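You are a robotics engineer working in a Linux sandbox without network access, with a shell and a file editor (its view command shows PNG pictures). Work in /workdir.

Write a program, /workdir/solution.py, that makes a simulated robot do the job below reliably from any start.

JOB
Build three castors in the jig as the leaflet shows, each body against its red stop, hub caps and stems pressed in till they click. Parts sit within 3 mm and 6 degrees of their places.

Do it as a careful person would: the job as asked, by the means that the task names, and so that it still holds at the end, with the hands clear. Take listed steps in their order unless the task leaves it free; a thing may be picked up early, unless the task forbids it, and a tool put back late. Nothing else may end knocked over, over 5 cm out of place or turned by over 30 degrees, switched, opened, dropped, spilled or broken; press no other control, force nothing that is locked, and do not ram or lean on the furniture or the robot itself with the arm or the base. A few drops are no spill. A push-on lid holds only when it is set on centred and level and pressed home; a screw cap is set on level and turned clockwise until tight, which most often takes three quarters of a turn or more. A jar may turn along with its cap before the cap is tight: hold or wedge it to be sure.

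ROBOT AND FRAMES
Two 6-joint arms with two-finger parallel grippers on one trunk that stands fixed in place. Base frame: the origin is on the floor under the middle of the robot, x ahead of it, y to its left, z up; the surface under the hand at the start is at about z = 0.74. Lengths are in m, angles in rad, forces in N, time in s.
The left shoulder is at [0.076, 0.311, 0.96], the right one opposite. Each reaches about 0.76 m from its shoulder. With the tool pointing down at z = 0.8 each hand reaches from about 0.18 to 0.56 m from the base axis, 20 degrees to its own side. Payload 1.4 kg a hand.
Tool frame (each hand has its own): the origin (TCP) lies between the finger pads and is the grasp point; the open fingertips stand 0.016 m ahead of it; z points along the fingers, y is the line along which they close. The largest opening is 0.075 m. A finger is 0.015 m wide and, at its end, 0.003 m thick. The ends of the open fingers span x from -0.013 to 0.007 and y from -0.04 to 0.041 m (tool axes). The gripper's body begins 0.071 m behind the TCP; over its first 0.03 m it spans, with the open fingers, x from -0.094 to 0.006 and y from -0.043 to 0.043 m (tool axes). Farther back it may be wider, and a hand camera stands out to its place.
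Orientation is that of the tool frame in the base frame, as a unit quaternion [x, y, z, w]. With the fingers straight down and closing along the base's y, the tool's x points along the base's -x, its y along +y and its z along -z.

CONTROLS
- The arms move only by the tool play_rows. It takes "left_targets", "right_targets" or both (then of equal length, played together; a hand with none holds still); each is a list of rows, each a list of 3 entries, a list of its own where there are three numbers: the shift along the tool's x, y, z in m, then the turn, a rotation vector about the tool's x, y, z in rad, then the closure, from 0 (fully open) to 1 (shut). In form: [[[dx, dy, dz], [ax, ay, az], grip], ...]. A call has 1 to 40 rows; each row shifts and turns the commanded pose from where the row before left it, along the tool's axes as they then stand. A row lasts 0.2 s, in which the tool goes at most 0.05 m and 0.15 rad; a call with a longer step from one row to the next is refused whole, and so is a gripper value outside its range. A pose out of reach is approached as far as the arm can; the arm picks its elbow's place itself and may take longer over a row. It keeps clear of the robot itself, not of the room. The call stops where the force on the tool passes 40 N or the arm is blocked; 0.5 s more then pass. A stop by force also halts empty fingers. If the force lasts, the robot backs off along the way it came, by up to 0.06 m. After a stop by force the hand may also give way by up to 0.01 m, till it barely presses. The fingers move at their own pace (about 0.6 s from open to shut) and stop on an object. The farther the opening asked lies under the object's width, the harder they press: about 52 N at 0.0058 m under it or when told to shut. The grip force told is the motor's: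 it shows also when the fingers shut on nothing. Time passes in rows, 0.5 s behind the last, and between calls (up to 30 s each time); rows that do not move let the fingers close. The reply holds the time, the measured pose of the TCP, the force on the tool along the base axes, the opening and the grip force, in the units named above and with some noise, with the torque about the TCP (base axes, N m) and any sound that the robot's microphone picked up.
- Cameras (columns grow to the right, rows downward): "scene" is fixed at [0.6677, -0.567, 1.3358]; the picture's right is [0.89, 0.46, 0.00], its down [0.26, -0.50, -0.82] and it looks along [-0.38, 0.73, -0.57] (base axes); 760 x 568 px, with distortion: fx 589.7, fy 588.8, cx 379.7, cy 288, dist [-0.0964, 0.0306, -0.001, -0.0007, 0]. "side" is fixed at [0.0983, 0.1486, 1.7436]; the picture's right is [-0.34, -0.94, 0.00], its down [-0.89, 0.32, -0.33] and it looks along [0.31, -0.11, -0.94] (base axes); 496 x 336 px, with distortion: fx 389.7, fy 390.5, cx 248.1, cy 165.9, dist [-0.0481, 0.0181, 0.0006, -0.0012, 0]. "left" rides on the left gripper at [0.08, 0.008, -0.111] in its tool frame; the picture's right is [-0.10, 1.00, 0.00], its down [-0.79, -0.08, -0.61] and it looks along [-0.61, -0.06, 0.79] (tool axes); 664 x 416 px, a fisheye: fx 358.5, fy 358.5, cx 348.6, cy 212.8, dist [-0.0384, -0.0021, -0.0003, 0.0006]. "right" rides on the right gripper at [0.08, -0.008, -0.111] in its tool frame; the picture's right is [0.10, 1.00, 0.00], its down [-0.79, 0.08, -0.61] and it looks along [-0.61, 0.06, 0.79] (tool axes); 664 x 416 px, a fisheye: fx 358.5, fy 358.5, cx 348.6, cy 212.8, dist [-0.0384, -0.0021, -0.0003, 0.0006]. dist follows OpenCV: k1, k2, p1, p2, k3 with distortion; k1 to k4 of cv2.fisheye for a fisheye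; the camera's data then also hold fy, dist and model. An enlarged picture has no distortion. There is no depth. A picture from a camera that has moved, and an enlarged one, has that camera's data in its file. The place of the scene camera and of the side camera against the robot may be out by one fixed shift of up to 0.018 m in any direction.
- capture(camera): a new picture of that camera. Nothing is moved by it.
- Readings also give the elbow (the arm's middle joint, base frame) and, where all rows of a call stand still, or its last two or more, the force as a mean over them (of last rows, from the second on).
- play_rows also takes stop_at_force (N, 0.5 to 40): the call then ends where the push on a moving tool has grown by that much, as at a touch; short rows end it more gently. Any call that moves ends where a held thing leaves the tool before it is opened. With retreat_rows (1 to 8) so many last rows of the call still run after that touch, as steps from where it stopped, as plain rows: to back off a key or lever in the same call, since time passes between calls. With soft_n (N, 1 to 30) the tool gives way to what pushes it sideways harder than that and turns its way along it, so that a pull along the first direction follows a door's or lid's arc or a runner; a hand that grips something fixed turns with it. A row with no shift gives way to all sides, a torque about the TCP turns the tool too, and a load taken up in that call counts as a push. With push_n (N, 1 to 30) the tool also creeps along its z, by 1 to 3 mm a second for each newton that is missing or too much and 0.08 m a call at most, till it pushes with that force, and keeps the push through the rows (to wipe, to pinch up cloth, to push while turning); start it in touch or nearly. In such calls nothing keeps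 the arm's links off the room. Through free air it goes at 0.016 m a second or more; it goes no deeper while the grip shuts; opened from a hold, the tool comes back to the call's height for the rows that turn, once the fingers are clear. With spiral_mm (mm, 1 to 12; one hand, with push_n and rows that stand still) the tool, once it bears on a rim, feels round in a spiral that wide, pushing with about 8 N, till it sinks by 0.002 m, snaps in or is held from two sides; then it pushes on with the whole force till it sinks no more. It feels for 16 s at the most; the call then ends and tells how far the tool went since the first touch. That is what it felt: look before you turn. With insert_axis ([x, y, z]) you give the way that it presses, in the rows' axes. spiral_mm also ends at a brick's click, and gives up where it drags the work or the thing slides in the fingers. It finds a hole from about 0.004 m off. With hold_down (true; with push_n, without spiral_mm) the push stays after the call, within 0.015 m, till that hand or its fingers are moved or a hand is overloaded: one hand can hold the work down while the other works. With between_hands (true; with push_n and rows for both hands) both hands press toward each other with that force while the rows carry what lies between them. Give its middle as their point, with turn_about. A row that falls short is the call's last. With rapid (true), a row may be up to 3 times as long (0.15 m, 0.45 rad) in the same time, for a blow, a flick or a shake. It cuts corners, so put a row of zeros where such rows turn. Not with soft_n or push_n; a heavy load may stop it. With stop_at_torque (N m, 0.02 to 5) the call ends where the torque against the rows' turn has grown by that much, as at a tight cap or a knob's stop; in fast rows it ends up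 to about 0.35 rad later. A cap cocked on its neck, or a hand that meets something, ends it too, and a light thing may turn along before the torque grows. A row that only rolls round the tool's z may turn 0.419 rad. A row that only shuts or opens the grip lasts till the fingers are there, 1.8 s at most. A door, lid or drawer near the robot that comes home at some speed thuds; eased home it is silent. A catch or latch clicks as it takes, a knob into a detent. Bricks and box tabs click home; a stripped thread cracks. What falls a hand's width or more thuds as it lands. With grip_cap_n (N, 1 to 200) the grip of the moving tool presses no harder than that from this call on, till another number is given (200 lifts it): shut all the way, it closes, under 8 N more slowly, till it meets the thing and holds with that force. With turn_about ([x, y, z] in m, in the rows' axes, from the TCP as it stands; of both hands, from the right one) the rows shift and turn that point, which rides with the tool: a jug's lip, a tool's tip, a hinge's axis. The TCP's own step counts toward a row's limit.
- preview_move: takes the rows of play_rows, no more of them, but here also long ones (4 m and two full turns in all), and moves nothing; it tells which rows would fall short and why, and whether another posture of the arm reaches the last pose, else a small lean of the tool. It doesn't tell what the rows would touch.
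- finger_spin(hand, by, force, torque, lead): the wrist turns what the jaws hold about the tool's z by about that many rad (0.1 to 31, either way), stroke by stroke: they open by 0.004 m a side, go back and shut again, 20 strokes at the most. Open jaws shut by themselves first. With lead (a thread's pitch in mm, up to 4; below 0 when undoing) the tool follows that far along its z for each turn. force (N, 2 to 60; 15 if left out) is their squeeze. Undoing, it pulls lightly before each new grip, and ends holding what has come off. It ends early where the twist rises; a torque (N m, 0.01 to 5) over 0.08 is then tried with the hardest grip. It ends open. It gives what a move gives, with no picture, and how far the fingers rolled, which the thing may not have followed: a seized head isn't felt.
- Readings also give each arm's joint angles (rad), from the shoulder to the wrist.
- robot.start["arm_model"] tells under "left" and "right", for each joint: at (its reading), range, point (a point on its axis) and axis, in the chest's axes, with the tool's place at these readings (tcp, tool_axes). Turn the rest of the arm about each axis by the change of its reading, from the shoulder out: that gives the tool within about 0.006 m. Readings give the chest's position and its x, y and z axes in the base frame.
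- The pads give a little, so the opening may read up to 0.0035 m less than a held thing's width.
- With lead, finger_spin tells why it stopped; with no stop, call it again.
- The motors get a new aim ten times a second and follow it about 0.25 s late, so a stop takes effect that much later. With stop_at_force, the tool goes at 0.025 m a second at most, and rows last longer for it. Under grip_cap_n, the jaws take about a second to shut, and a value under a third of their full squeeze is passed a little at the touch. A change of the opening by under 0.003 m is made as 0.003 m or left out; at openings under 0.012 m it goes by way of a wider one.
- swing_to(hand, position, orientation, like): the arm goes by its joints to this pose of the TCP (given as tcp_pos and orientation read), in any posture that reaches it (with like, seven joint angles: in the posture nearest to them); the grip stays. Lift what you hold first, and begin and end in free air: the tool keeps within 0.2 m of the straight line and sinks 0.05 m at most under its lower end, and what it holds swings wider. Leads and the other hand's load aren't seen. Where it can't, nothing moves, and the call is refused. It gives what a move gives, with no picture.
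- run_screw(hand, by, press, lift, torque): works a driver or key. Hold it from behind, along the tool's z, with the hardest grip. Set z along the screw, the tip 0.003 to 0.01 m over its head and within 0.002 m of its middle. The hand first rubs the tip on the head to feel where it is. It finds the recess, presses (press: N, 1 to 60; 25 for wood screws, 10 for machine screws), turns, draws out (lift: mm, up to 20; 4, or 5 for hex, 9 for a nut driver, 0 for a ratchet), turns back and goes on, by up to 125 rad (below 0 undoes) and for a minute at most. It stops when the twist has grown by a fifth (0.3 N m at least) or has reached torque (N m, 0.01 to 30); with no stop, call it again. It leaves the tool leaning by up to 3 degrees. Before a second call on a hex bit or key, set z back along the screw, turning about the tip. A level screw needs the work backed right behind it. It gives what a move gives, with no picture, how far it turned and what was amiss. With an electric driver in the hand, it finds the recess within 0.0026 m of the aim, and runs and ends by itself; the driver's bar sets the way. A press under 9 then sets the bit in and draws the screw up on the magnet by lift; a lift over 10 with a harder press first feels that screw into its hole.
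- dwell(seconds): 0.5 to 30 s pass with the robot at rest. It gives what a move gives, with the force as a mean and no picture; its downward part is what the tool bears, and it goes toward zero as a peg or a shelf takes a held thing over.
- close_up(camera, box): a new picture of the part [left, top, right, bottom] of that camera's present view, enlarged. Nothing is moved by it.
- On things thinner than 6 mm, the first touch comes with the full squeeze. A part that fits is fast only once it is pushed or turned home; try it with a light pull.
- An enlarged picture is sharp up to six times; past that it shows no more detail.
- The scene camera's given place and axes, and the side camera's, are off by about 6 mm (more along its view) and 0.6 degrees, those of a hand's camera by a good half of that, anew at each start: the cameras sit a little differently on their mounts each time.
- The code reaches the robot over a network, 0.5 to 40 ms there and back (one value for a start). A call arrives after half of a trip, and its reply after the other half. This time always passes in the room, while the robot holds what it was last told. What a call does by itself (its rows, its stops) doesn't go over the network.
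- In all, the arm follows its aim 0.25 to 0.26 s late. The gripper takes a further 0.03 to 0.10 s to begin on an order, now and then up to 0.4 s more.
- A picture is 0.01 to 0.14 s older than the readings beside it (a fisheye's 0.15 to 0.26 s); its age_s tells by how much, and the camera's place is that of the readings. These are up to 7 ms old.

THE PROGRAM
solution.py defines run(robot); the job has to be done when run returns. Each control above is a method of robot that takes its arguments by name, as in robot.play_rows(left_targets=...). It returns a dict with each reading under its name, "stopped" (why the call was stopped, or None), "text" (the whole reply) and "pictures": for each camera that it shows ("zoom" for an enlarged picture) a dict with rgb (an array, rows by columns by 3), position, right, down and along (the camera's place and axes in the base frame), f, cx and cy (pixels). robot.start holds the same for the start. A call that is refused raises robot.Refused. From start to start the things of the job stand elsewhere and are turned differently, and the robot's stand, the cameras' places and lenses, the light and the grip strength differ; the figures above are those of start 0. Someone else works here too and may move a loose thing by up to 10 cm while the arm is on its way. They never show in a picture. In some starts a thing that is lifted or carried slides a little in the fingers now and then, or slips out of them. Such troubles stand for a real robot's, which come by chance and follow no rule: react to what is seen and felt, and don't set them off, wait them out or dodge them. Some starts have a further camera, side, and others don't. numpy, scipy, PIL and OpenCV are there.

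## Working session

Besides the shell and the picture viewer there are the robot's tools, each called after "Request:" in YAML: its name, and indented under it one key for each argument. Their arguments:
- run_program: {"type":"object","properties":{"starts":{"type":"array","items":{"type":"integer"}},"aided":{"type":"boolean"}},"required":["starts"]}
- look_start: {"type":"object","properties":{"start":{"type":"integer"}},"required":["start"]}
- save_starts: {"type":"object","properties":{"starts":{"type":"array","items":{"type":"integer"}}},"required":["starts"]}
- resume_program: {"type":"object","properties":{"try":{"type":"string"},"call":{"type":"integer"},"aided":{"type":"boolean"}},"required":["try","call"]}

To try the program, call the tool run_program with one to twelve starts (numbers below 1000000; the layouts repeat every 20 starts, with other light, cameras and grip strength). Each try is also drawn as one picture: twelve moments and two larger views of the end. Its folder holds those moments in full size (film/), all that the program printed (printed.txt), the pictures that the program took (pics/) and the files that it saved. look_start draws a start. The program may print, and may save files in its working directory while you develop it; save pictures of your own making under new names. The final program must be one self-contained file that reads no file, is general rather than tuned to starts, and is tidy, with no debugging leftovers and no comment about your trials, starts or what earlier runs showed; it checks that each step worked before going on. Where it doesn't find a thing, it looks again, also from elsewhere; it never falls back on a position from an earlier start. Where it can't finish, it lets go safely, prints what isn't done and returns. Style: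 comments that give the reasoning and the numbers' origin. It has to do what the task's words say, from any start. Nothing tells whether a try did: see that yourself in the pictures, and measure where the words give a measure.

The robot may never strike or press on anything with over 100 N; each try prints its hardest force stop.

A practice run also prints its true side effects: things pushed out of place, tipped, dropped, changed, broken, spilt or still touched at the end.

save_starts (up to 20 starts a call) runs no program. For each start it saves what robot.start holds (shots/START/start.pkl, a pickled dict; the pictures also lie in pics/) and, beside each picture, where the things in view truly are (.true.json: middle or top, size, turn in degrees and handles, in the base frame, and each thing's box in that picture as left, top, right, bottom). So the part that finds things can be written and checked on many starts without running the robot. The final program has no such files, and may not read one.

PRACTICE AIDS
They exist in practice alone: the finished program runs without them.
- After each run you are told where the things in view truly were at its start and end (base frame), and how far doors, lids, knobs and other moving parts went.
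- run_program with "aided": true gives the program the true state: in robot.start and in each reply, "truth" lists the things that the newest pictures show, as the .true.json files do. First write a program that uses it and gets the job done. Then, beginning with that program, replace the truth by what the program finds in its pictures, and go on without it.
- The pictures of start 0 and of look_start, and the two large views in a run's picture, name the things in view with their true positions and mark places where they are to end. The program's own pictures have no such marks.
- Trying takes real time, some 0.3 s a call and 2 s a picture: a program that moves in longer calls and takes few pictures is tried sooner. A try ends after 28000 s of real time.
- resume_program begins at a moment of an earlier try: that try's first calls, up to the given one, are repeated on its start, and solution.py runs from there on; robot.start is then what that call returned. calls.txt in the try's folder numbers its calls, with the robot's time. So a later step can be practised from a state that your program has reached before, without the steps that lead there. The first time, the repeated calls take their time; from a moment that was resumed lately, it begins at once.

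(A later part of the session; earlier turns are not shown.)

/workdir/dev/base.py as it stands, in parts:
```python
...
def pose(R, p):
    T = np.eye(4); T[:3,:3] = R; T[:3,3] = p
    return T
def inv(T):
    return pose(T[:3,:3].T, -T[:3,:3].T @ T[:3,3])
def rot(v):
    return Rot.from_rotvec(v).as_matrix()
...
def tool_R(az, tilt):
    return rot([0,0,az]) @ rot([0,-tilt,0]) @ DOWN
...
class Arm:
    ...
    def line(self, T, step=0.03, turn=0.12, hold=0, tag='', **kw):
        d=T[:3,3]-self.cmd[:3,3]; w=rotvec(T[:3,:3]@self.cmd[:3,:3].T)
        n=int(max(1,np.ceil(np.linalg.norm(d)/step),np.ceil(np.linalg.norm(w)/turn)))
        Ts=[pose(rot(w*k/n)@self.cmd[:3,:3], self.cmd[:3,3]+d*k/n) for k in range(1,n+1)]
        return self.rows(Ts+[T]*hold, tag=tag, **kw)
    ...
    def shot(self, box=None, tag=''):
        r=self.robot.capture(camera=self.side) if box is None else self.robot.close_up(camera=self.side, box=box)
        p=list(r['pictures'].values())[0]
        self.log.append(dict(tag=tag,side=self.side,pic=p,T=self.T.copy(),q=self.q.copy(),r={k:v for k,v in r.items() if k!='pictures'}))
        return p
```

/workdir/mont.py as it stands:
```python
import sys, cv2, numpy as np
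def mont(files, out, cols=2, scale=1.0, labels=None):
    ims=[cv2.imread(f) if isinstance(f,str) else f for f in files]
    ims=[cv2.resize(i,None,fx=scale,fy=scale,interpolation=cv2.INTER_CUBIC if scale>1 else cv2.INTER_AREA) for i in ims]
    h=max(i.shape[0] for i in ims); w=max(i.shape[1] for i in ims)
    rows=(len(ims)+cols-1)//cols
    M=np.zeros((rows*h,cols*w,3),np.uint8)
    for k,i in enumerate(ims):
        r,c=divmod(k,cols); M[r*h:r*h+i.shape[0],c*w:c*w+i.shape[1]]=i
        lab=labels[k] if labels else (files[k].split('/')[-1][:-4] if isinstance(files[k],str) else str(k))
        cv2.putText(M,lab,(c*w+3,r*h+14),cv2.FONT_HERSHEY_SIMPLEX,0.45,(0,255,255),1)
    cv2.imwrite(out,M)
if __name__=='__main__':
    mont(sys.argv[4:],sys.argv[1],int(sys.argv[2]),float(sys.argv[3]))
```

View /workdir/tmp/a.png

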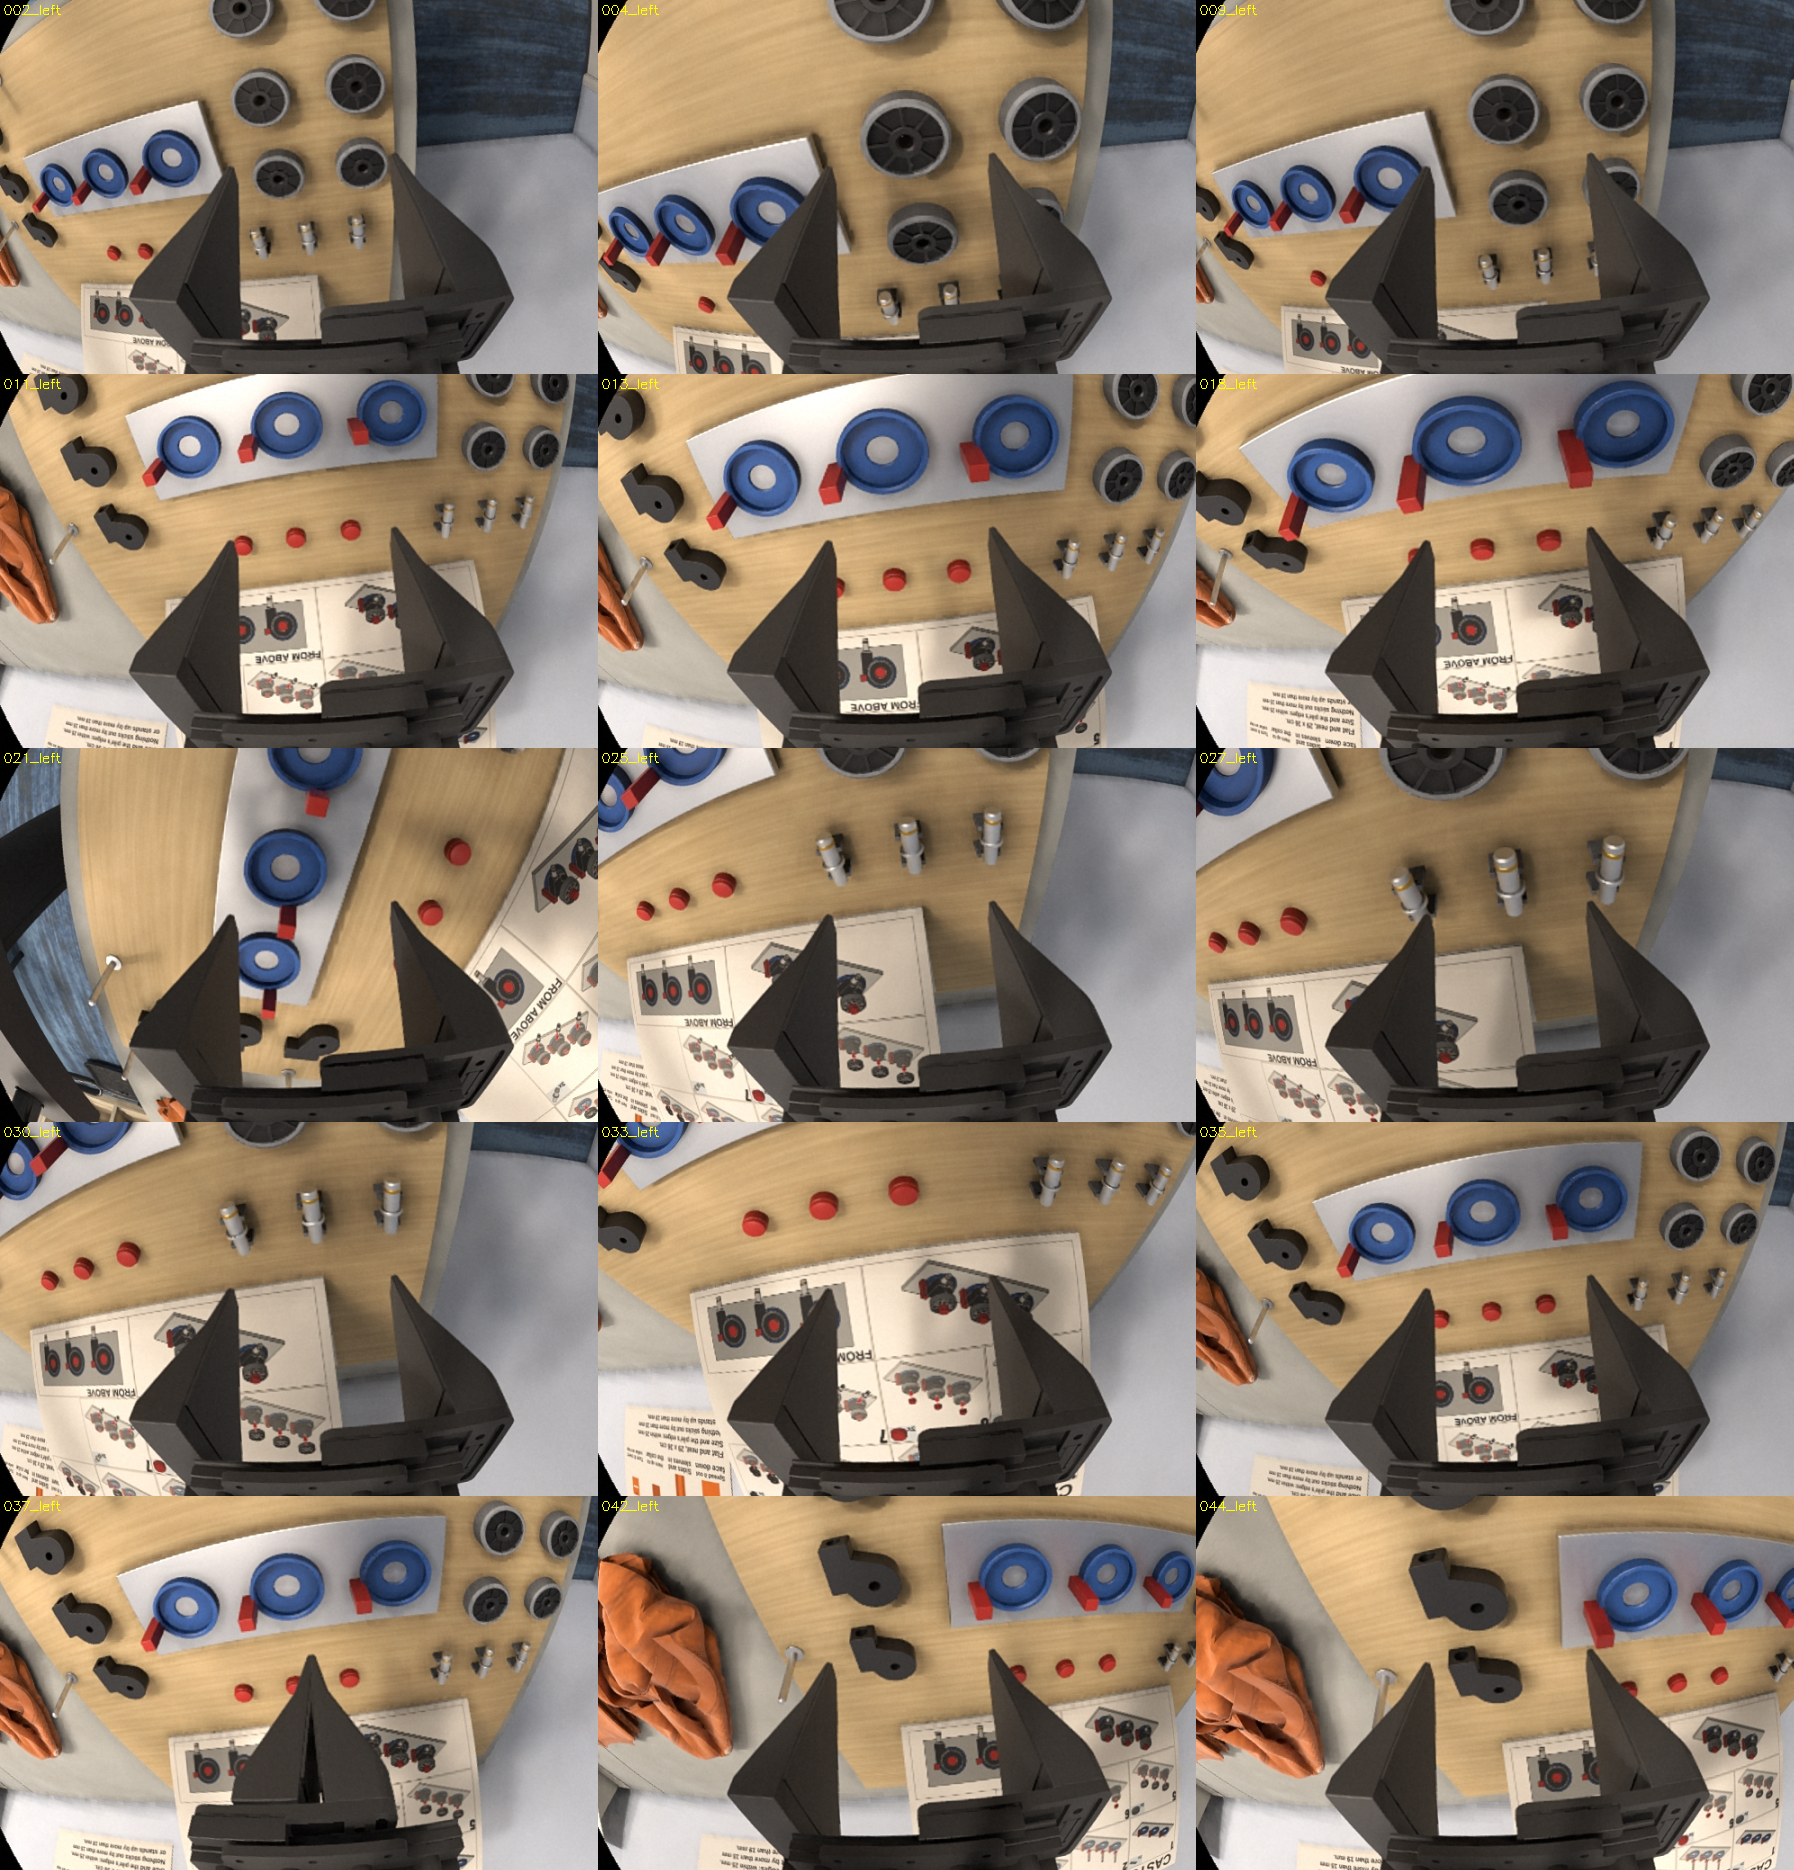

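View /workdir/tmp/b.png

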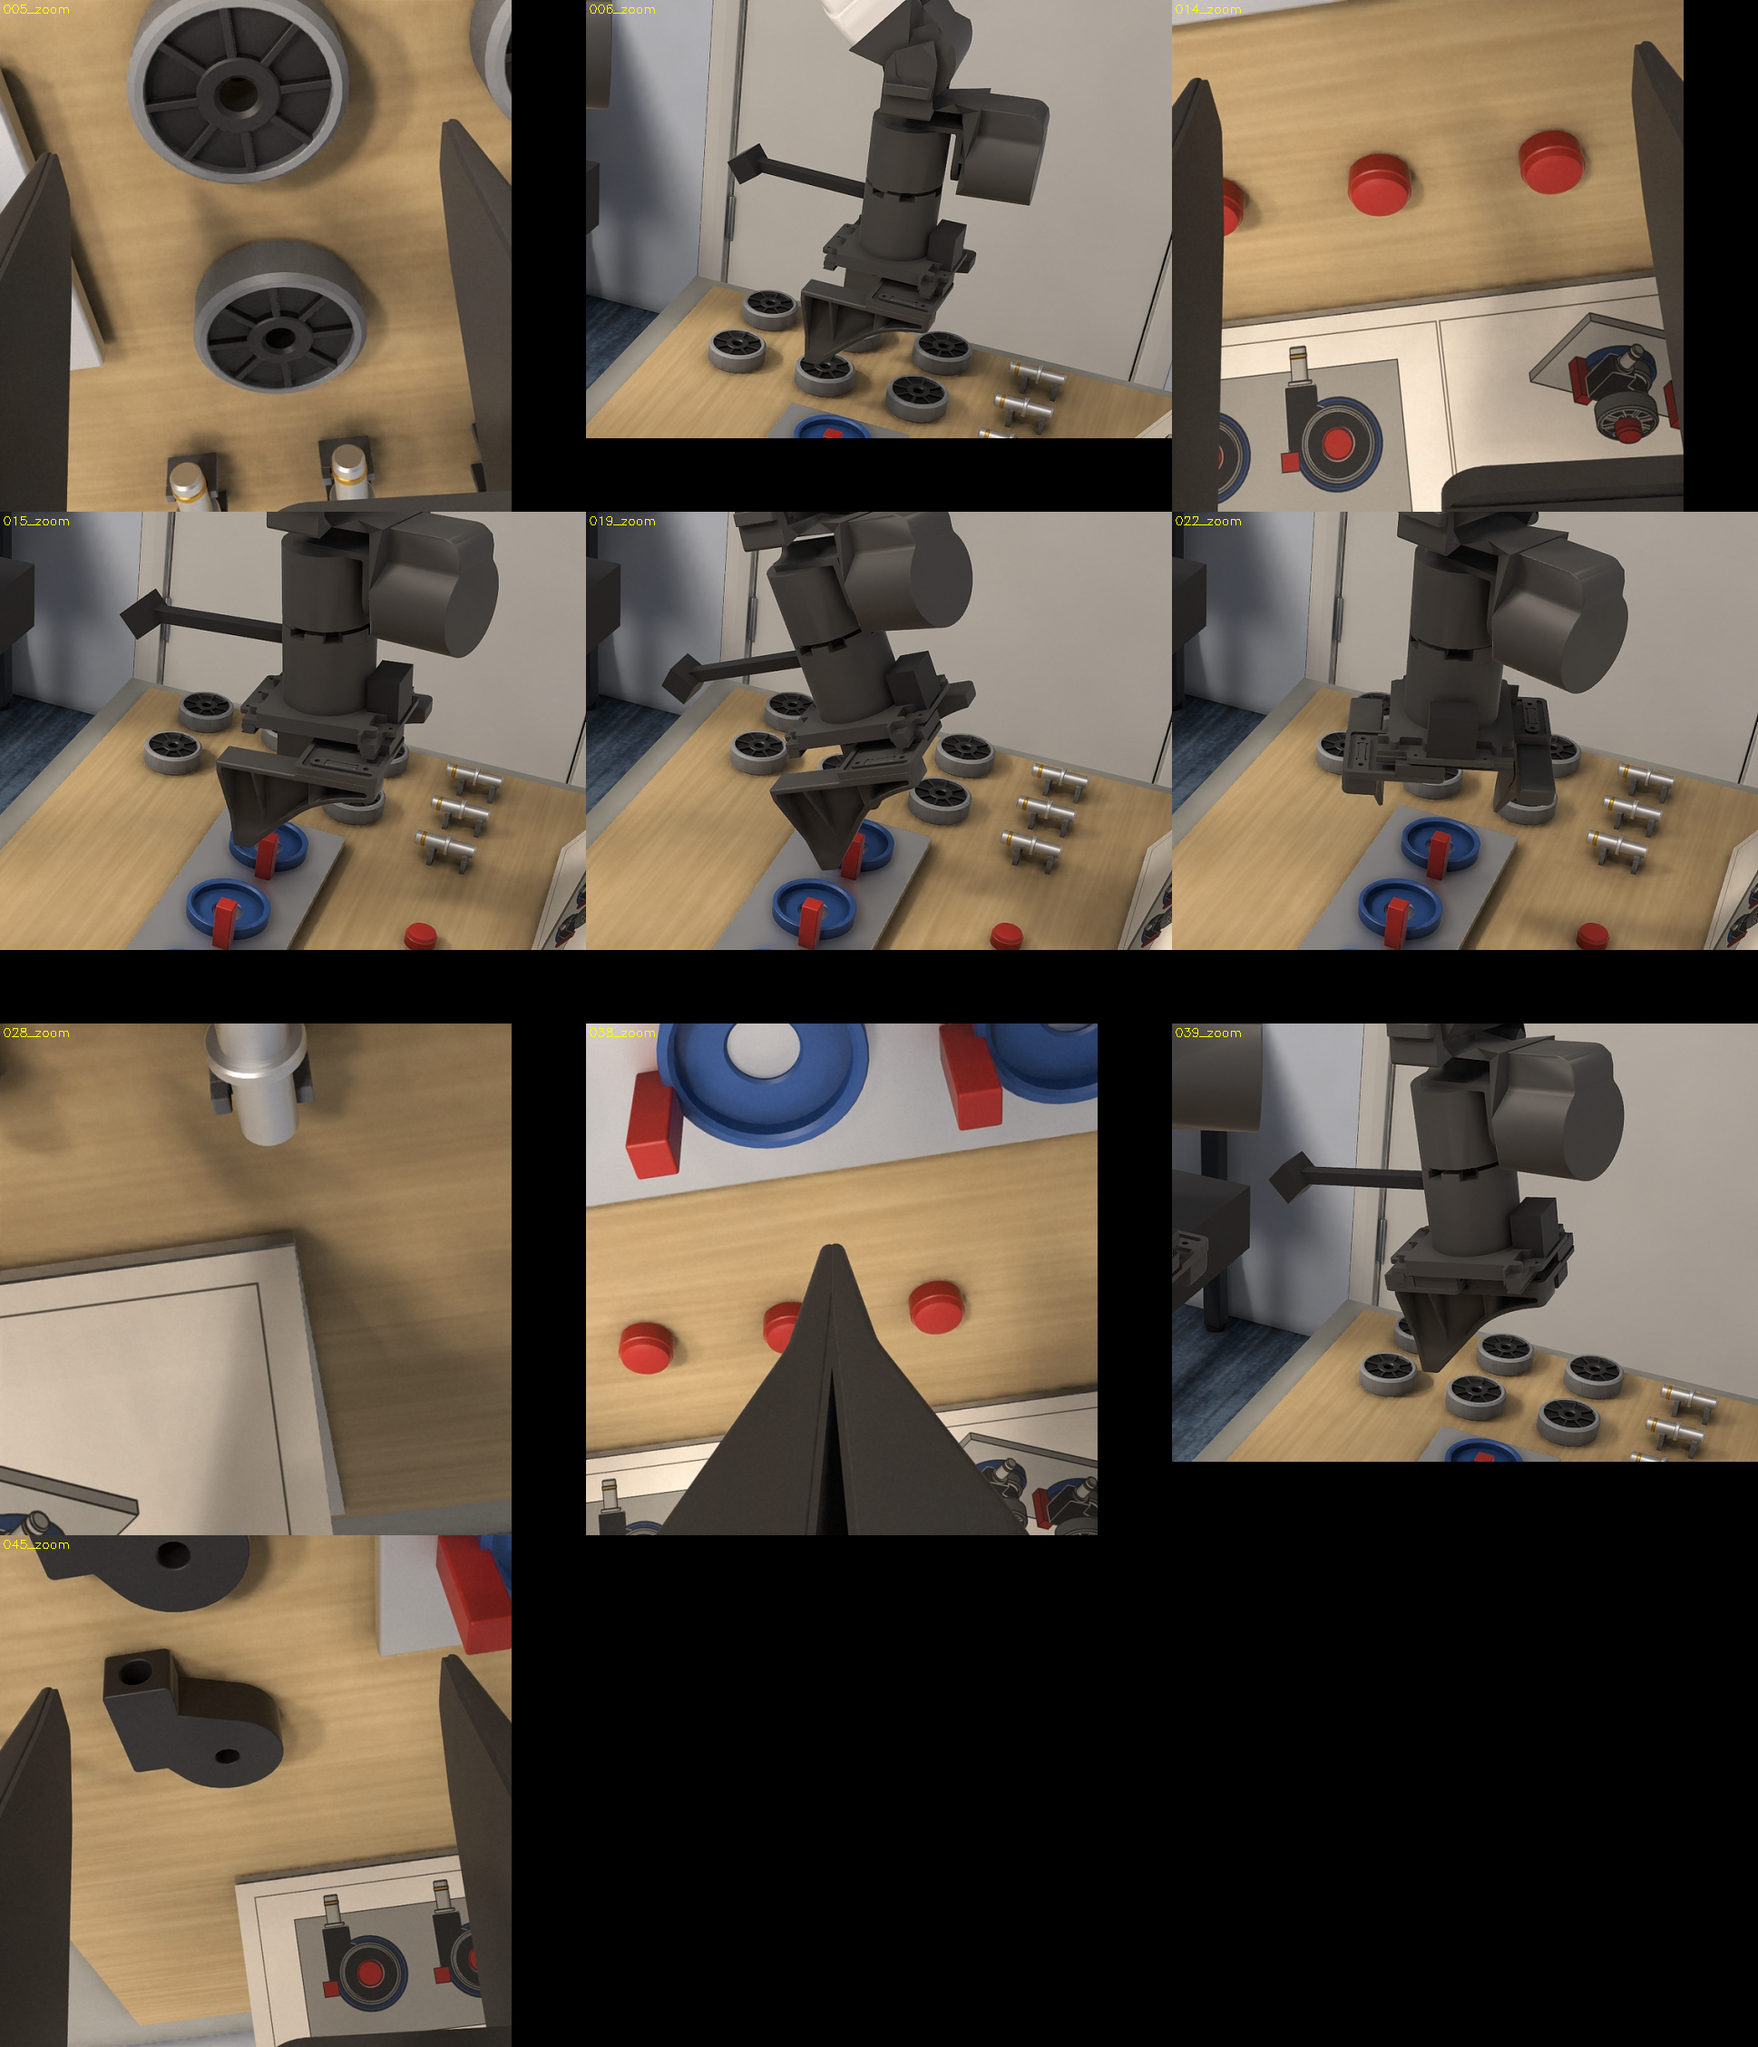

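```bash
cd /workdir; cat > dev/cam.py <<'EOF'
import cv2
class Cam:
    def __init__(self, pic):
        self.rgb = pic['rgb']; self.h, self.w = self.rgb.shape[:2]
        U,_,V = np.linalg.svd(np.column_stack([pic['right'], pic['down'], pic['along']]))
        self.T = pose(U@V, pic['position'])
        self.f = np.array([pic['f'], pic.get('fy', pic['f'])]); self.c = np.array([pic['cx'], pic['cy']])
        self.model = pic.get('model'); self.k = pic.get('dist')
    def project(self, P):
        x,y,z = P[...,0],P[...,1],P[...,2]
        if self.model=='fisheye':
            r=np.hypot(x,y)+1e-12; t=np.arctan2(r,z); t2=t*t; k=self.k
            s=t*(1+t2*(k[0]+t2*(k[1]+t2*(k[2]+t2*k[3]))))/r
            return np.stack([x*s,y*s],-1)*self.f+self.c
        z=np.maximum(z,1e-3); x=x/z; y=y/z
        if self.model=='radial':
            k=self.k; r2=x*x+y*y; s=1+r2*(k[0]+r2*(k[1]+r2*k[4]))
            x,y = x*s+2*k[2]*x*y+k[3]*(r2+2*x*x), y*s+k[2]*(r2+2*y*y)+2*k[3]*x*y
        return np.stack([x,y],-1)*self.f+self.c
    def rays(self, uv):
        m=(np.asarray(uv,float)-self.c)/self.f
        if self.model=='fisheye':
            d=np.linalg.norm(m,axis=-1)+1e-12; t=d.copy(); k=self.k
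            for _ in range(8):
                t2=t*t; t=d/(1+t2*(k[0]+t2*(k[1]+t2*(k[2]+t2*k[3]))))
            return np.concatenate([m*(np.sin(t)/d)[...,None],np.cos(t)[...,None]],-1)
        if self.model=='radial':
            g=m.copy()
            for _ in range(10):
                g=g+m-(self.project(np.concatenate([g,np.ones_like(g[...,:1])],-1))-self.c)/self.f
            m=g
        v=np.concatenate([m,np.ones_like(m[...,:1])],-1)
        return v/np.linalg.norm(v,axis=-1,keepdims=True)
def apply(T,P):
    return np.asarray(P)@T[:3,:3].T+T[:3,3]
EOF
python3 - <<'EOF'
exec(open('dev/base.py').read()); exec(open('dev/cam.py').read())
log=pickle.load(open('runs/004_start0/log.pkl','rb'))
W=np.array([[x,y,0.766] for x in (.35,.43,.51) for y in (.335,.415)]+[[.6,y,.761] for y in(.07,.13,.19)])
ims=[]
for l in log:
    if 'pic' in l:
        p=l['pic']; c=Cam(p)
        if c.model is None: print(l['tag'],c.rgb.shape,c.f,c.c,p['along'], l['r']['text'][:80])
        else:
            im=c.rgb[:,:,::-1].copy()
            for u in c.project(apply(inv(c.T),W)): cv2.circle(im,(int(u[0]),int(u[1])),3,(0,255,0),-1)
            ims.append(im); print('   ',p['along'])
from mont import mont
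mont(ims[:6],'tmp/a.png',3,0.8)
EOF
```

```text
    [ 0.6056 -0.0607 -0.7934]
    [ 0.615  -0.0602 -0.7863]
wheel (664, 664, 3) [999.5 999.5] [327.1 277.1] [ 0.615  -0.0602 -0.7863] 2.79 times; it has an f, cx and cy of its own
    [ 0.5997 -0.0612 -0.7979]
    [ 0.6902 -0.07   -0.7202]
    [ 0.6925 -0.0687 -0.7182]
jig (664, 664, 3) [1107.5 1107.5] [326.9 189.6] [ 0.6924 -0.0687 -0.7182] 3.09 times; it has an f, cx and cy of its own
    [ 0.884  -0.0621 -0.4634]
    [ 0.1754 -0.5939 -0.7852]
    [ 0.8409 -0.0647 -0.5372]
    [ 0.8407 -0.0648 -0.5377]
stem (664, 664, 3) [1433.2 1433.2] [325.8 259.5] [ 0.8407 -0.0648 -0.5377] 4.00 times; it has an f, cx and cy of its own
    [ 0.8332 -0.0652 -0.5491]
    [ 0.9055 -0.0652 -0.4193]
    [ 0.7506 -0.0578 -0.6582]
    [ 0.7506 -0.058  -0.6582]
shut (664, 664, 3) [1131.1 1131.1] [326.8 400.3] [ 0.7506 -0.058  -0.6582] 3.16 times; it has an f, cx and cy of its own
    [ 0.7566 -0.0741 -0.6496]
    [ 0.791  -0.0563 -0.6092]
body (664, 664, 3) [999.5 999.5] [327.1 277.1] [ 0.791  -0.0563 -0.6092] 2.79 times; it has an f, cx and cy of its own
    [ 0.7464 -0.0595 -0.6628]
```

View /workdir/tmp/a.png

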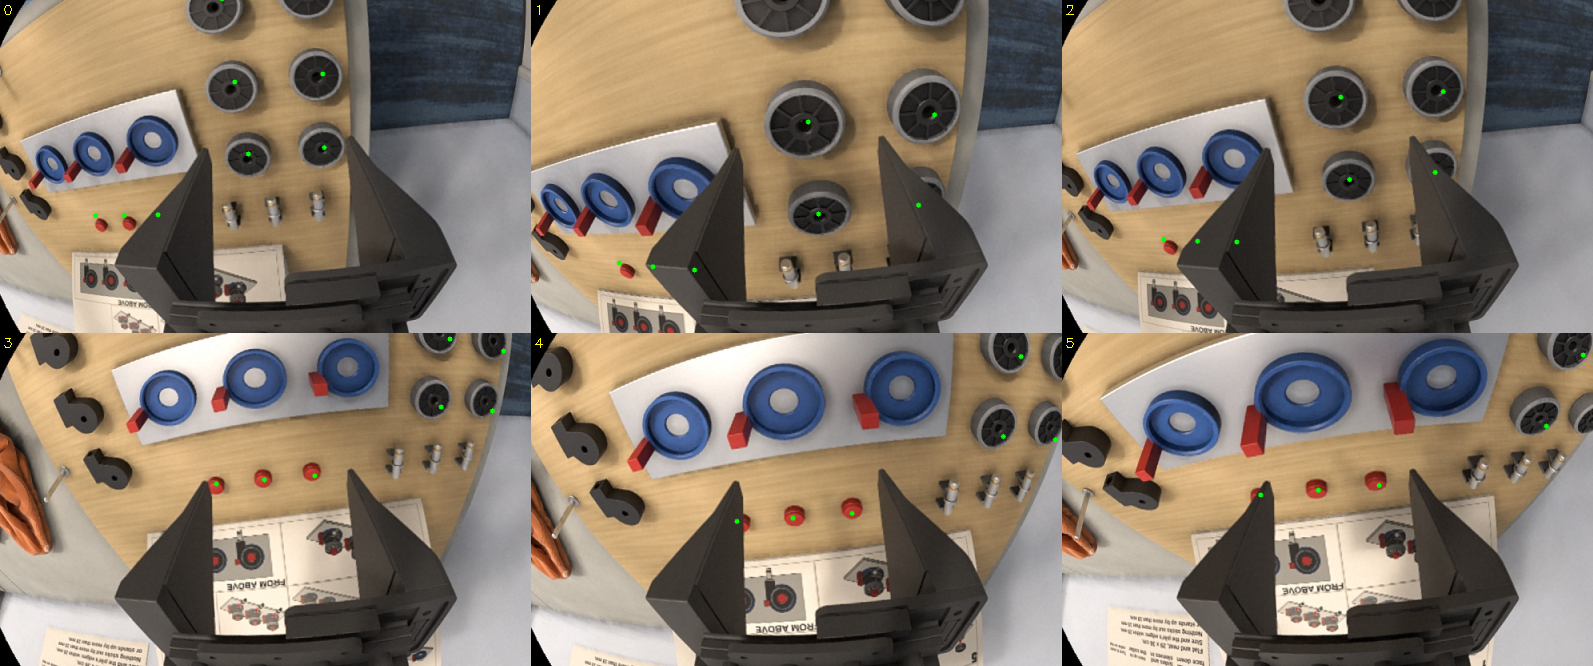

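```bash
cd /workdir; cat > dev/e3.py <<'EOF'
def run(robot):
    log=[]
    L=Arm(robot,'left',log)
    wide=Cam(robot.start['pictures']['left']); X=inv(L.T)@wide.T
    def zoom(p,r,tag):
        P=apply(inv(L.T@X),p); u=wide.project(P); h=r/np.linalg.norm(P)*358
        L.shot(box=[int(max(0,u[0]-h)),int(max(0,u[1]-h)),int(min(664,u[0]+h)),int(min(416,u[1]+h))],tag=tag)
    def views(p,az,tilt,tag,pts=()):
        L.line(pose(tool_R(az,tilt),p),hold=3,tag=tag)
        if pts: L.shot(tag=tag)
        for q,r in pts: zoom(q,r,tag)
    views([0.43,0.335,0.87],0,0,'x')
    views([0.445,0.335,0.79],0,0,'wheel',[([0.43,0.335,0.76],0.035)])
    views([0.43,0.335,0.79],0,0.5,'wheel',[([0.43,0.335,0.76],0.035)])
    views([0.43,0.335,0.87],0,0,'x')
    views([0.47,0.15,0.87],0,0,'x')
    views([0.49,0.16,0.815],0,0.1,'nest',[([0.47,0.15,0.765],0.05)])
    views([0.48,0.16,0.815],0,0.6,'nest',[([0.47,0.15,0.765],0.05)])
    views([0.48,0.16,0.86],-1.3,0.0,'x')
    views([0.47,0.15,0.82],-1.3,0.3,'nest',[([0.47,0.15,0.765],0.05)])
    views([0.48,0.16,0.88],0,0.3,'x')
    views([0.57,0.19,0.83],0,0.55,'x')
    views([0.59,0.19,0.785],0,0.55,'cap',[([0.6,0.19,0.755],0.022)])
    views([0.56,0.19,0.87],0,0.5,'x')
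    views([0.57,0.35,0.87],0,0.35,'x')
    views([0.585,0.351,0.80],0,0.35,'stem',[([0.592,0.351,0.766],0.03)])
    views([0.55,0.35,0.87],0,0.3,'x')
    views([0.56,0.30,0.85],-1.5,0.0,'x')
    views([0.575,0.28,0.81],-1.2,0.2,'stem',[([0.592,0.296,0.766],0.035)])
    views([0.50,0.30,0.90],0,0.3,'x')
    views([0.44,-0.03,0.90],0,0.2,'x')
    views([0.46,-0.062,0.80],0,0.4,'body',[([0.45,-0.062,0.76],0.045)])
    views([0.44,-0.03,0.90],0,0.2,'x')
    views([0.42,-0.04,0.86],-1.0,0.1,'x')
    views([0.44,-0.07,0.80],-1.0,0.25,'body',[([0.45,-0.062,0.76],0.045)])
    views([0.42,-0.04,0.88],-1.0,0.1,'x')
    views([0.33,0.0,0.88],-0.8,0.3,'x')
    views([0.325,-0.015,0.835],-0.8,0.5,'axle',[([0.306,0.005,0.785],0.045)])
    views([0.33,0.0,0.90],-0.8,0.3,'x')
    for cam,box in (('scene',[415,335,505,400]),('scene',[540,255,630,320]),('scene',[390,450,470,510]),('scene',[430,410,510,470]),('scene',[510,350,590,410])):
        r=robot.close_up(camera=cam,box=box); log.append(dict(tag='scene',pic=r['pictures']['zoom'],r={'stopped':None}))
    pickle.dump(log,open('log.pkl','wb'))
    print([ (l['tag'],l['r']['stopped']) for l in log if l['r']['stopped']])
EOF
cat dev/base.py dev/cam.py dev/e3.py > solution.py
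```

```text
(no output)
```

Request:
run_program:
  starts: [0]

```text
start 0: the program crashed; ended at 55 s after 49 calls; force stops 0; side effects: none; picture: runs/005_start0/film.png
truly, at the start (base frame, m): castor axle middle [0.306, 0.005, 0.78], turned -144.0 degrees; castor wheel middle [0.35, 0.415, 0.757], turned -90.0 degrees; castor wheel middle [0.35, 0.335, 0.757], turned -90.0 degrees; castor body middle [0.36, -0.062, 0.758], turned -90.0 degrees; castor axle middle [0.307, -0.147, 0.78], turned -175.0 degrees; castor wheel middle [0.43, 0.415, 0.757], turned -90.0 degrees; castor wheel middle [0.43, 0.335, 0.757], turned -90.0 degrees; castor body middle [0.45, -0.062, 0.758], turned -90.0 degrees; castor axle middle [0.528, -0.153, 0.78], turned -54.0 degrees; castor wheel middle [0.51, 0.415, 0.757], turned -90.0 degrees; castor wheel middle [0.51, 0.335, 0.757], turned -90.0 degrees; castor body middle [0.54, -0.062, 0.758], turned -90.0 degrees; hub cap middle [0.6, 0.19, 0.755], turned -90.0 degrees; castor stem middle [0.592, 0.406, 0.766], turned -90.0 degrees; hub cap middle [0.6, 0.13, 0.755], turned -90.0 degrees; castor stem middle [0.592, 0.351, 0.766], turned -90.0 degrees
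truly, at the end (base frame, m): castor axle middle [0.306, 0.005, 0.78], turned -144.0 degrees; castor wheel middle [0.35, 0.415, 0.757], turned -90.0 degrees; castor wheel middle [0.35, 0.335, 0.757], turned -90.0 degrees; castor body middle [0.36, -0.062, 0.758], turned -90.0 degrees; castor axle middle [0.307, -0.147, 0.78], turned -175.0 degrees; castor wheel middle [0.43, 0.415, 0.757], turned -90.0 degrees; castor wheel middle [0.43, 0.335, 0.757], turned -90.0 degrees; castor body middle [0.45, -0.062, 0.758], turned -90.0 degrees; castor axle middle [0.528, -0.153, 0.78], turned -54.0 degrees; castor wheel middle [0.51, 0.415, 0.757], turned -90.0 degrees; castor wheel middle [0.51, 0.335, 0.757], turned -90.0 degrees; castor body middle [0.54, -0.062, 0.758], turned -90.0 degrees; hub cap middle [0.6, 0.19, 0.755], turned -90.0 degrees; castor stem middle [0.592, 0.406, 0.766], turned -90.0 degrees; hub cap middle [0.6, 0.13, 0.755], turned -90.0 degrees; castor stem middle [0.592, 0.351, 0.766], turned -90.0 degrees
Traceback (most recent call last):
  File "solution.py", line 146, in run
    views([0.325,-0.015,0.835],-0.8,0.5,'axle',[([0.306,0.005,0.785],0.045)])
    ~~~~~^^^^^^^^^^^^^^^^^^^^^^^^^^^^^^^^^^^^^^^^^^^^^^^^^^^^^^^^^^^^^^^^^^^^
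  File "solution.py", line 119, in views
    for q,r in pts: zoom(q,r,tag)
                    ~~~~^^^^^^^^^
  File "solution.py", line 115, in zoom
    L.shot(box=[int(max(0,u[0]-h)),int(max(0,u[1]-h)),int(min(664,u[0]+h)),int(min(416,u[1]+h))],tag=tag)
    ~~~~~~^^^^^^^^^^^^^^^^^^^^^^^^^^^^^^^^^^^^^^^^^^^^^^^^^^^^^^^^^^^^^^^^^^^^^^^^^^^^^^^^^^^^^^^^^^^^^^^
  File "solution.py", line 70, in shot
    r=self.robot.capture(camera=self.side) if box is None else self.robot.close_up(camera=self.side, box=box)
                                                               ~~~~~~~~~~~~~~~~~~~^^^^^^^^^^^^^^^^^^^^^^^^^^^
Refused: -52 is not a number from 0 to 416
```

```bash
cd /workdir; python3 mont.py tmp/b.png 4 0.7 runs/005*/pics/*zoom.png
```

```text
(no output)
```

View /workdir/tmp/b.png

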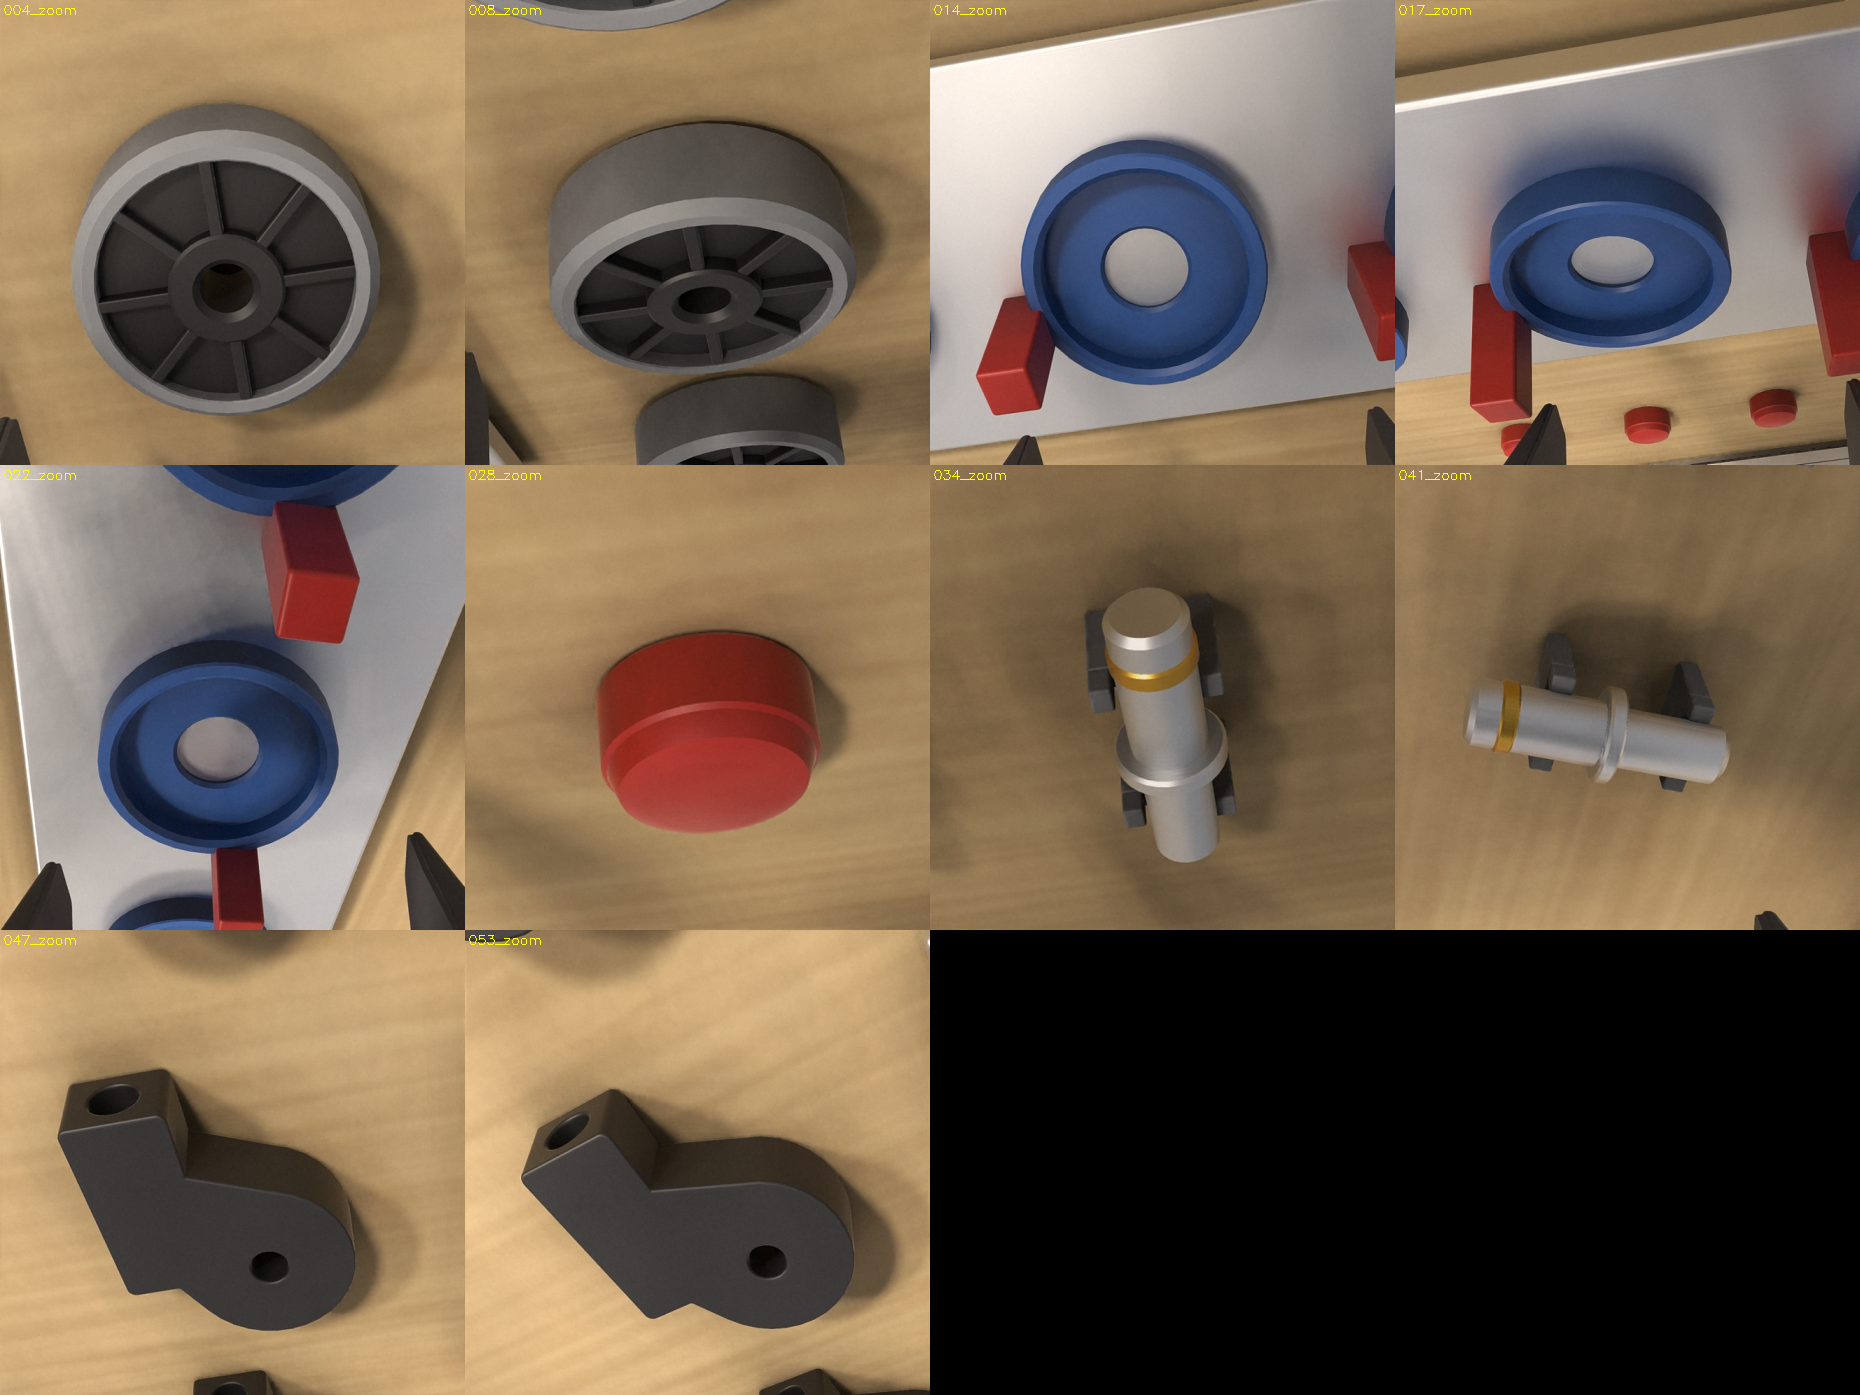

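```bash
cd /workdir; cat > geo.py <<'EOF'
exec(open('dev/base.py').read()); exec(open('dev/cam.py').read())
import json, glob
from scipy.optimize import least_squares
from scipy.ndimage import map_coordinates, gaussian_filter1d
from mont import mont
np.set_printoptions(suppress=True,linewidth=200,precision=4)
def load(f):
    d=json.load(open(f[:-4]+'.json')); d['rgb']=cv2.imread(f)[:,:,::-1].copy(); return Cam(d)
def circ(c,r,z,n=72,a0=0,a1=2*np.pi):
    a=a0+(np.arange(n)+.5)/n*(a1-a0)
    return np.c_[c[0]+r*np.cos(a),c[1]+r*np.sin(a),np.full(n,z)], np.c_[-np.sin(a),np.cos(a),0*a]
def seg(a,b,n=10,m=0.12):
    a=np.array(a,float);b=np.array(b,float); t=np.linspace(m,1-m,n)[:,None]
    return a+(b-a)*t, np.tile((b-a)/np.linalg.norm(b-a),(n,1))
def match(cam,Tc,P,Tn,rng,w=None,thr=3):
    Pc=apply(inv(Tc),P); u=cam.project(Pc); t=cam.project(apply(inv(Tc),P+1e-4*Tn))-u
    t/=np.linalg.norm(t,axis=1,keepdims=True)+1e-12; n=np.c_[-t[:,1],t[:,0]]
    s=np.arange(-rng-3,rng+3.01,.5); G=u[:,None]+s[None,:,None]*n[:,None]
    prof=0
    for o in (-1,0,1):
        Q=G+o*t[:,None]
        prof=prof+np.stack([map_coordinates(cam.rgb[...,k].astype(np.float32),[Q[...,1],Q[...,0]],order=1,mode='nearest') for k in range(3)],-1)/3
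    g=gaussian_filter1d(prof,1.6,axis=1,order=1)*2
    m=np.linalg.norm(g,axis=2)
    sc=m*np.exp(-.5*(s/rng)**2*2)
    if w is not None:
        L=gaussian_filter1d(np.log(prof+8),2,axis=1,order=1)@np.array(w); sc=sc*(np.abs(L)>0.02)
    pk=np.zeros_like(m,bool); pk[:,1:-1]=(m[:,1:-1]>=m[:,:-2])&(m[:,1:-1]>m[:,2:]); pk[:,:6]=pk[:,-6:]=False
    sc=sc*pk; i=np.clip(sc.argmax(1),1,len(s)-2); k=np.arange(len(u))
    a,b,c=m[k,i-1],m[k,i],m[k,i+1]; d=s[i]+.25*(a-c)/np.minimum(a-2*b+c,-1e-6)
    ok=(sc.max(1)>0)&(b>thr)&(u[:,0]>4)&(u[:,1]>4)&(u[:,0]<cam.w-5)&(u[:,1]<cam.h-5)&(Pc[:,2]>0.02)
    return u+d[:,None]*n,n,ok
def draw(cam,Tc,curves,scale=1,ok=None):
    im=cv2.resize(cam.rgb[:,:,::-1],None,fx=scale,fy=scale,interpolation=cv2.INTER_CUBIC)
    for P,Tn in curves:
        for u in cam.project(apply(inv(Tc),P)):
            if abs(u).max()<3000: cv2.circle(im,(int(((u[0]+.5)*scale-.5)*16),int(((u[1]+.5)*scale-.5)*16)),14,(0,255,0),-1,cv2.LINE_AA,4)
    return im
def fit(views,par,free,model,sched,prior=(0.01,0.05),verbose=True):
    """views: list of dict(cams=[...],T=pose); model(par,eye,cam)->curves"""
    for rng in sched:
        M=[]
        for v in views:
            for cam in v['cams']:
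                cs=model(par,v['T'][:3,3],cam); P=np.vstack([c[0] for c in cs]); Tn=np.vstack([c[1] for c in cs])
                vis=np.concatenate([c[2] if len(c)>2 else np.ones(len(c[0]),bool) for c in cs])
                uv,n,ok=match(cam,v['T'],P,Tn,max(2,rng*(cam.f[0]/358 if cam.model is None else 1)**.7)); M.append((uv,n,ok&vis))
        def unpack(x):
            p=dict(par); 
            for k,f in enumerate(free): p[f]=par[f]+x[k]*1e-3
            Ts=[v['T'] if v.get('fix') else v['T']@pose(rot(x[len(free)+6*i+3:][:3]*1e-2),x[len(free)+6*i:][:3]*1e-3) for i,v in enumerate(views)]
            return p,Ts
        def res(x):
            p,Ts=unpack(x); out=[]; j=0
            for v,T in zip(views,Ts):
                for cam in v['cams']:
                    uv,n,ok=M[j]; j+=1
                    P=np.vstack([c[0] for c in model(p,T[:3,3],cam)])[ok]
                    out.append(((cam.project(apply(inv(T),P))-uv[ok])*n[ok]).sum(1))
            return np.concatenate(out+[x*0.02])
        r=least_squares(res,np.zeros(len(free)+6*len(views)),loss='cauchy',f_scale=max(.5,rng/4),max_nfev=12)
        p,Ts=unpack(r.x); par.update(p)
        for v,T in zip(views,Ts): v['T']=T
        if verbose: print(rng,len(r.fun),'med',np.median(np.abs(r.fun)).round(3))
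    return par
EOF
cat > g1.py <<'EOF'
exec(open('geo.py').read())
D='runs/005_start0/pics/'
Z=0.749
def V(*ids):
    cams=[load(glob.glob(D+'%03d_*.png'%i)[0]) for i in ids]; return dict(cams=cams,T=cams[0].T.copy())
# wheel: shape from two close-ups, wheel frame fixed
def wheel(p,eye,cam,c=(0.43,0.335)):
    out=[]
    def near(P,c): return ((P[:,:2]-c)*(eye[:2]-P[:,:2])).sum(1)>0
    out.append(circ(c,p['ri'],Z+.017))
    out.append(circ(c,p['rt'],Z+.017))
    P,T=circ(c,.025,Z+.017-p['ch']); out.append((P,T,near(P,np.array(c))))
    P,T=circ(c,.025,Z+p['ch']); out.append((P,T,near(P,np.array(c))))
    out.append(circ(c,p['rh'],Z+p['zh'],40))
    out.append(circ(c,p['rb'],Z+p['zh'],30))
    out.append(circ(c,p['rb2'],Z+p['zb2'],30))
    return out
def blobinit(v,pts,uv):
    cam=v['cams'][-1]
    def f(x): 
        T=v['T']@pose(rot(x[3:]),x[:3]); return np.r_[(cam.project(apply(inv(T),pts))-uv).ravel(),x[:3]/0.003,x[3:]/0.03]
    x=least_squares(f,np.zeros(6)).x; v['T']=v['T']@pose(rot(x[3:]),x[:3])
vs=[V(4),V(8)]
blobinit(vs[0],np.array([[.43,.335,Z+.017]]),np.array([[226,288]])/.7)
blobinit(vs[1],np.array([[.43,.335,Z+.017]]),np.array([[705-465,298]])/.7)
par=dict(ri=.0205,rt=.0235,ch=.0015,rh=.009,zh=.017,rb=.0053,rb2=.0042,zb2=.016)
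fit(vs,par,[],lambda p,e,c:wheel(p,e,c)[:4:1],[8,5,3])
fit(vs,par,list(par),wheel,[2,1.5,1,1])
print({k:round(v*1000,2) for k,v in par.items()})
mont([draw(v['cams'][0],v['T'],[c[:2] for c in wheel(par,v['T'][:3,3],None)]) for v in vs],'tmp/a.png',2,1)
EOF
python3 g1.py
```

```text
8 416 med 2.323
5 413 med 1.922
3 397 med 1.41
2 564 med 0.525
1.5 589 med 0.297
1 601 med 0.258
1 594 med 0.251
{'ri': np.float64(20.92), 'rt': np.float64(23.21), 'ch': np.float64(1.8), 'rh': np.float64(9.02), 'zh': np.float64(17.16), 'rb': np.float64(5.59), 'rb2': np.float64(4.35), 'zb2': np.float64(15.96)}
```

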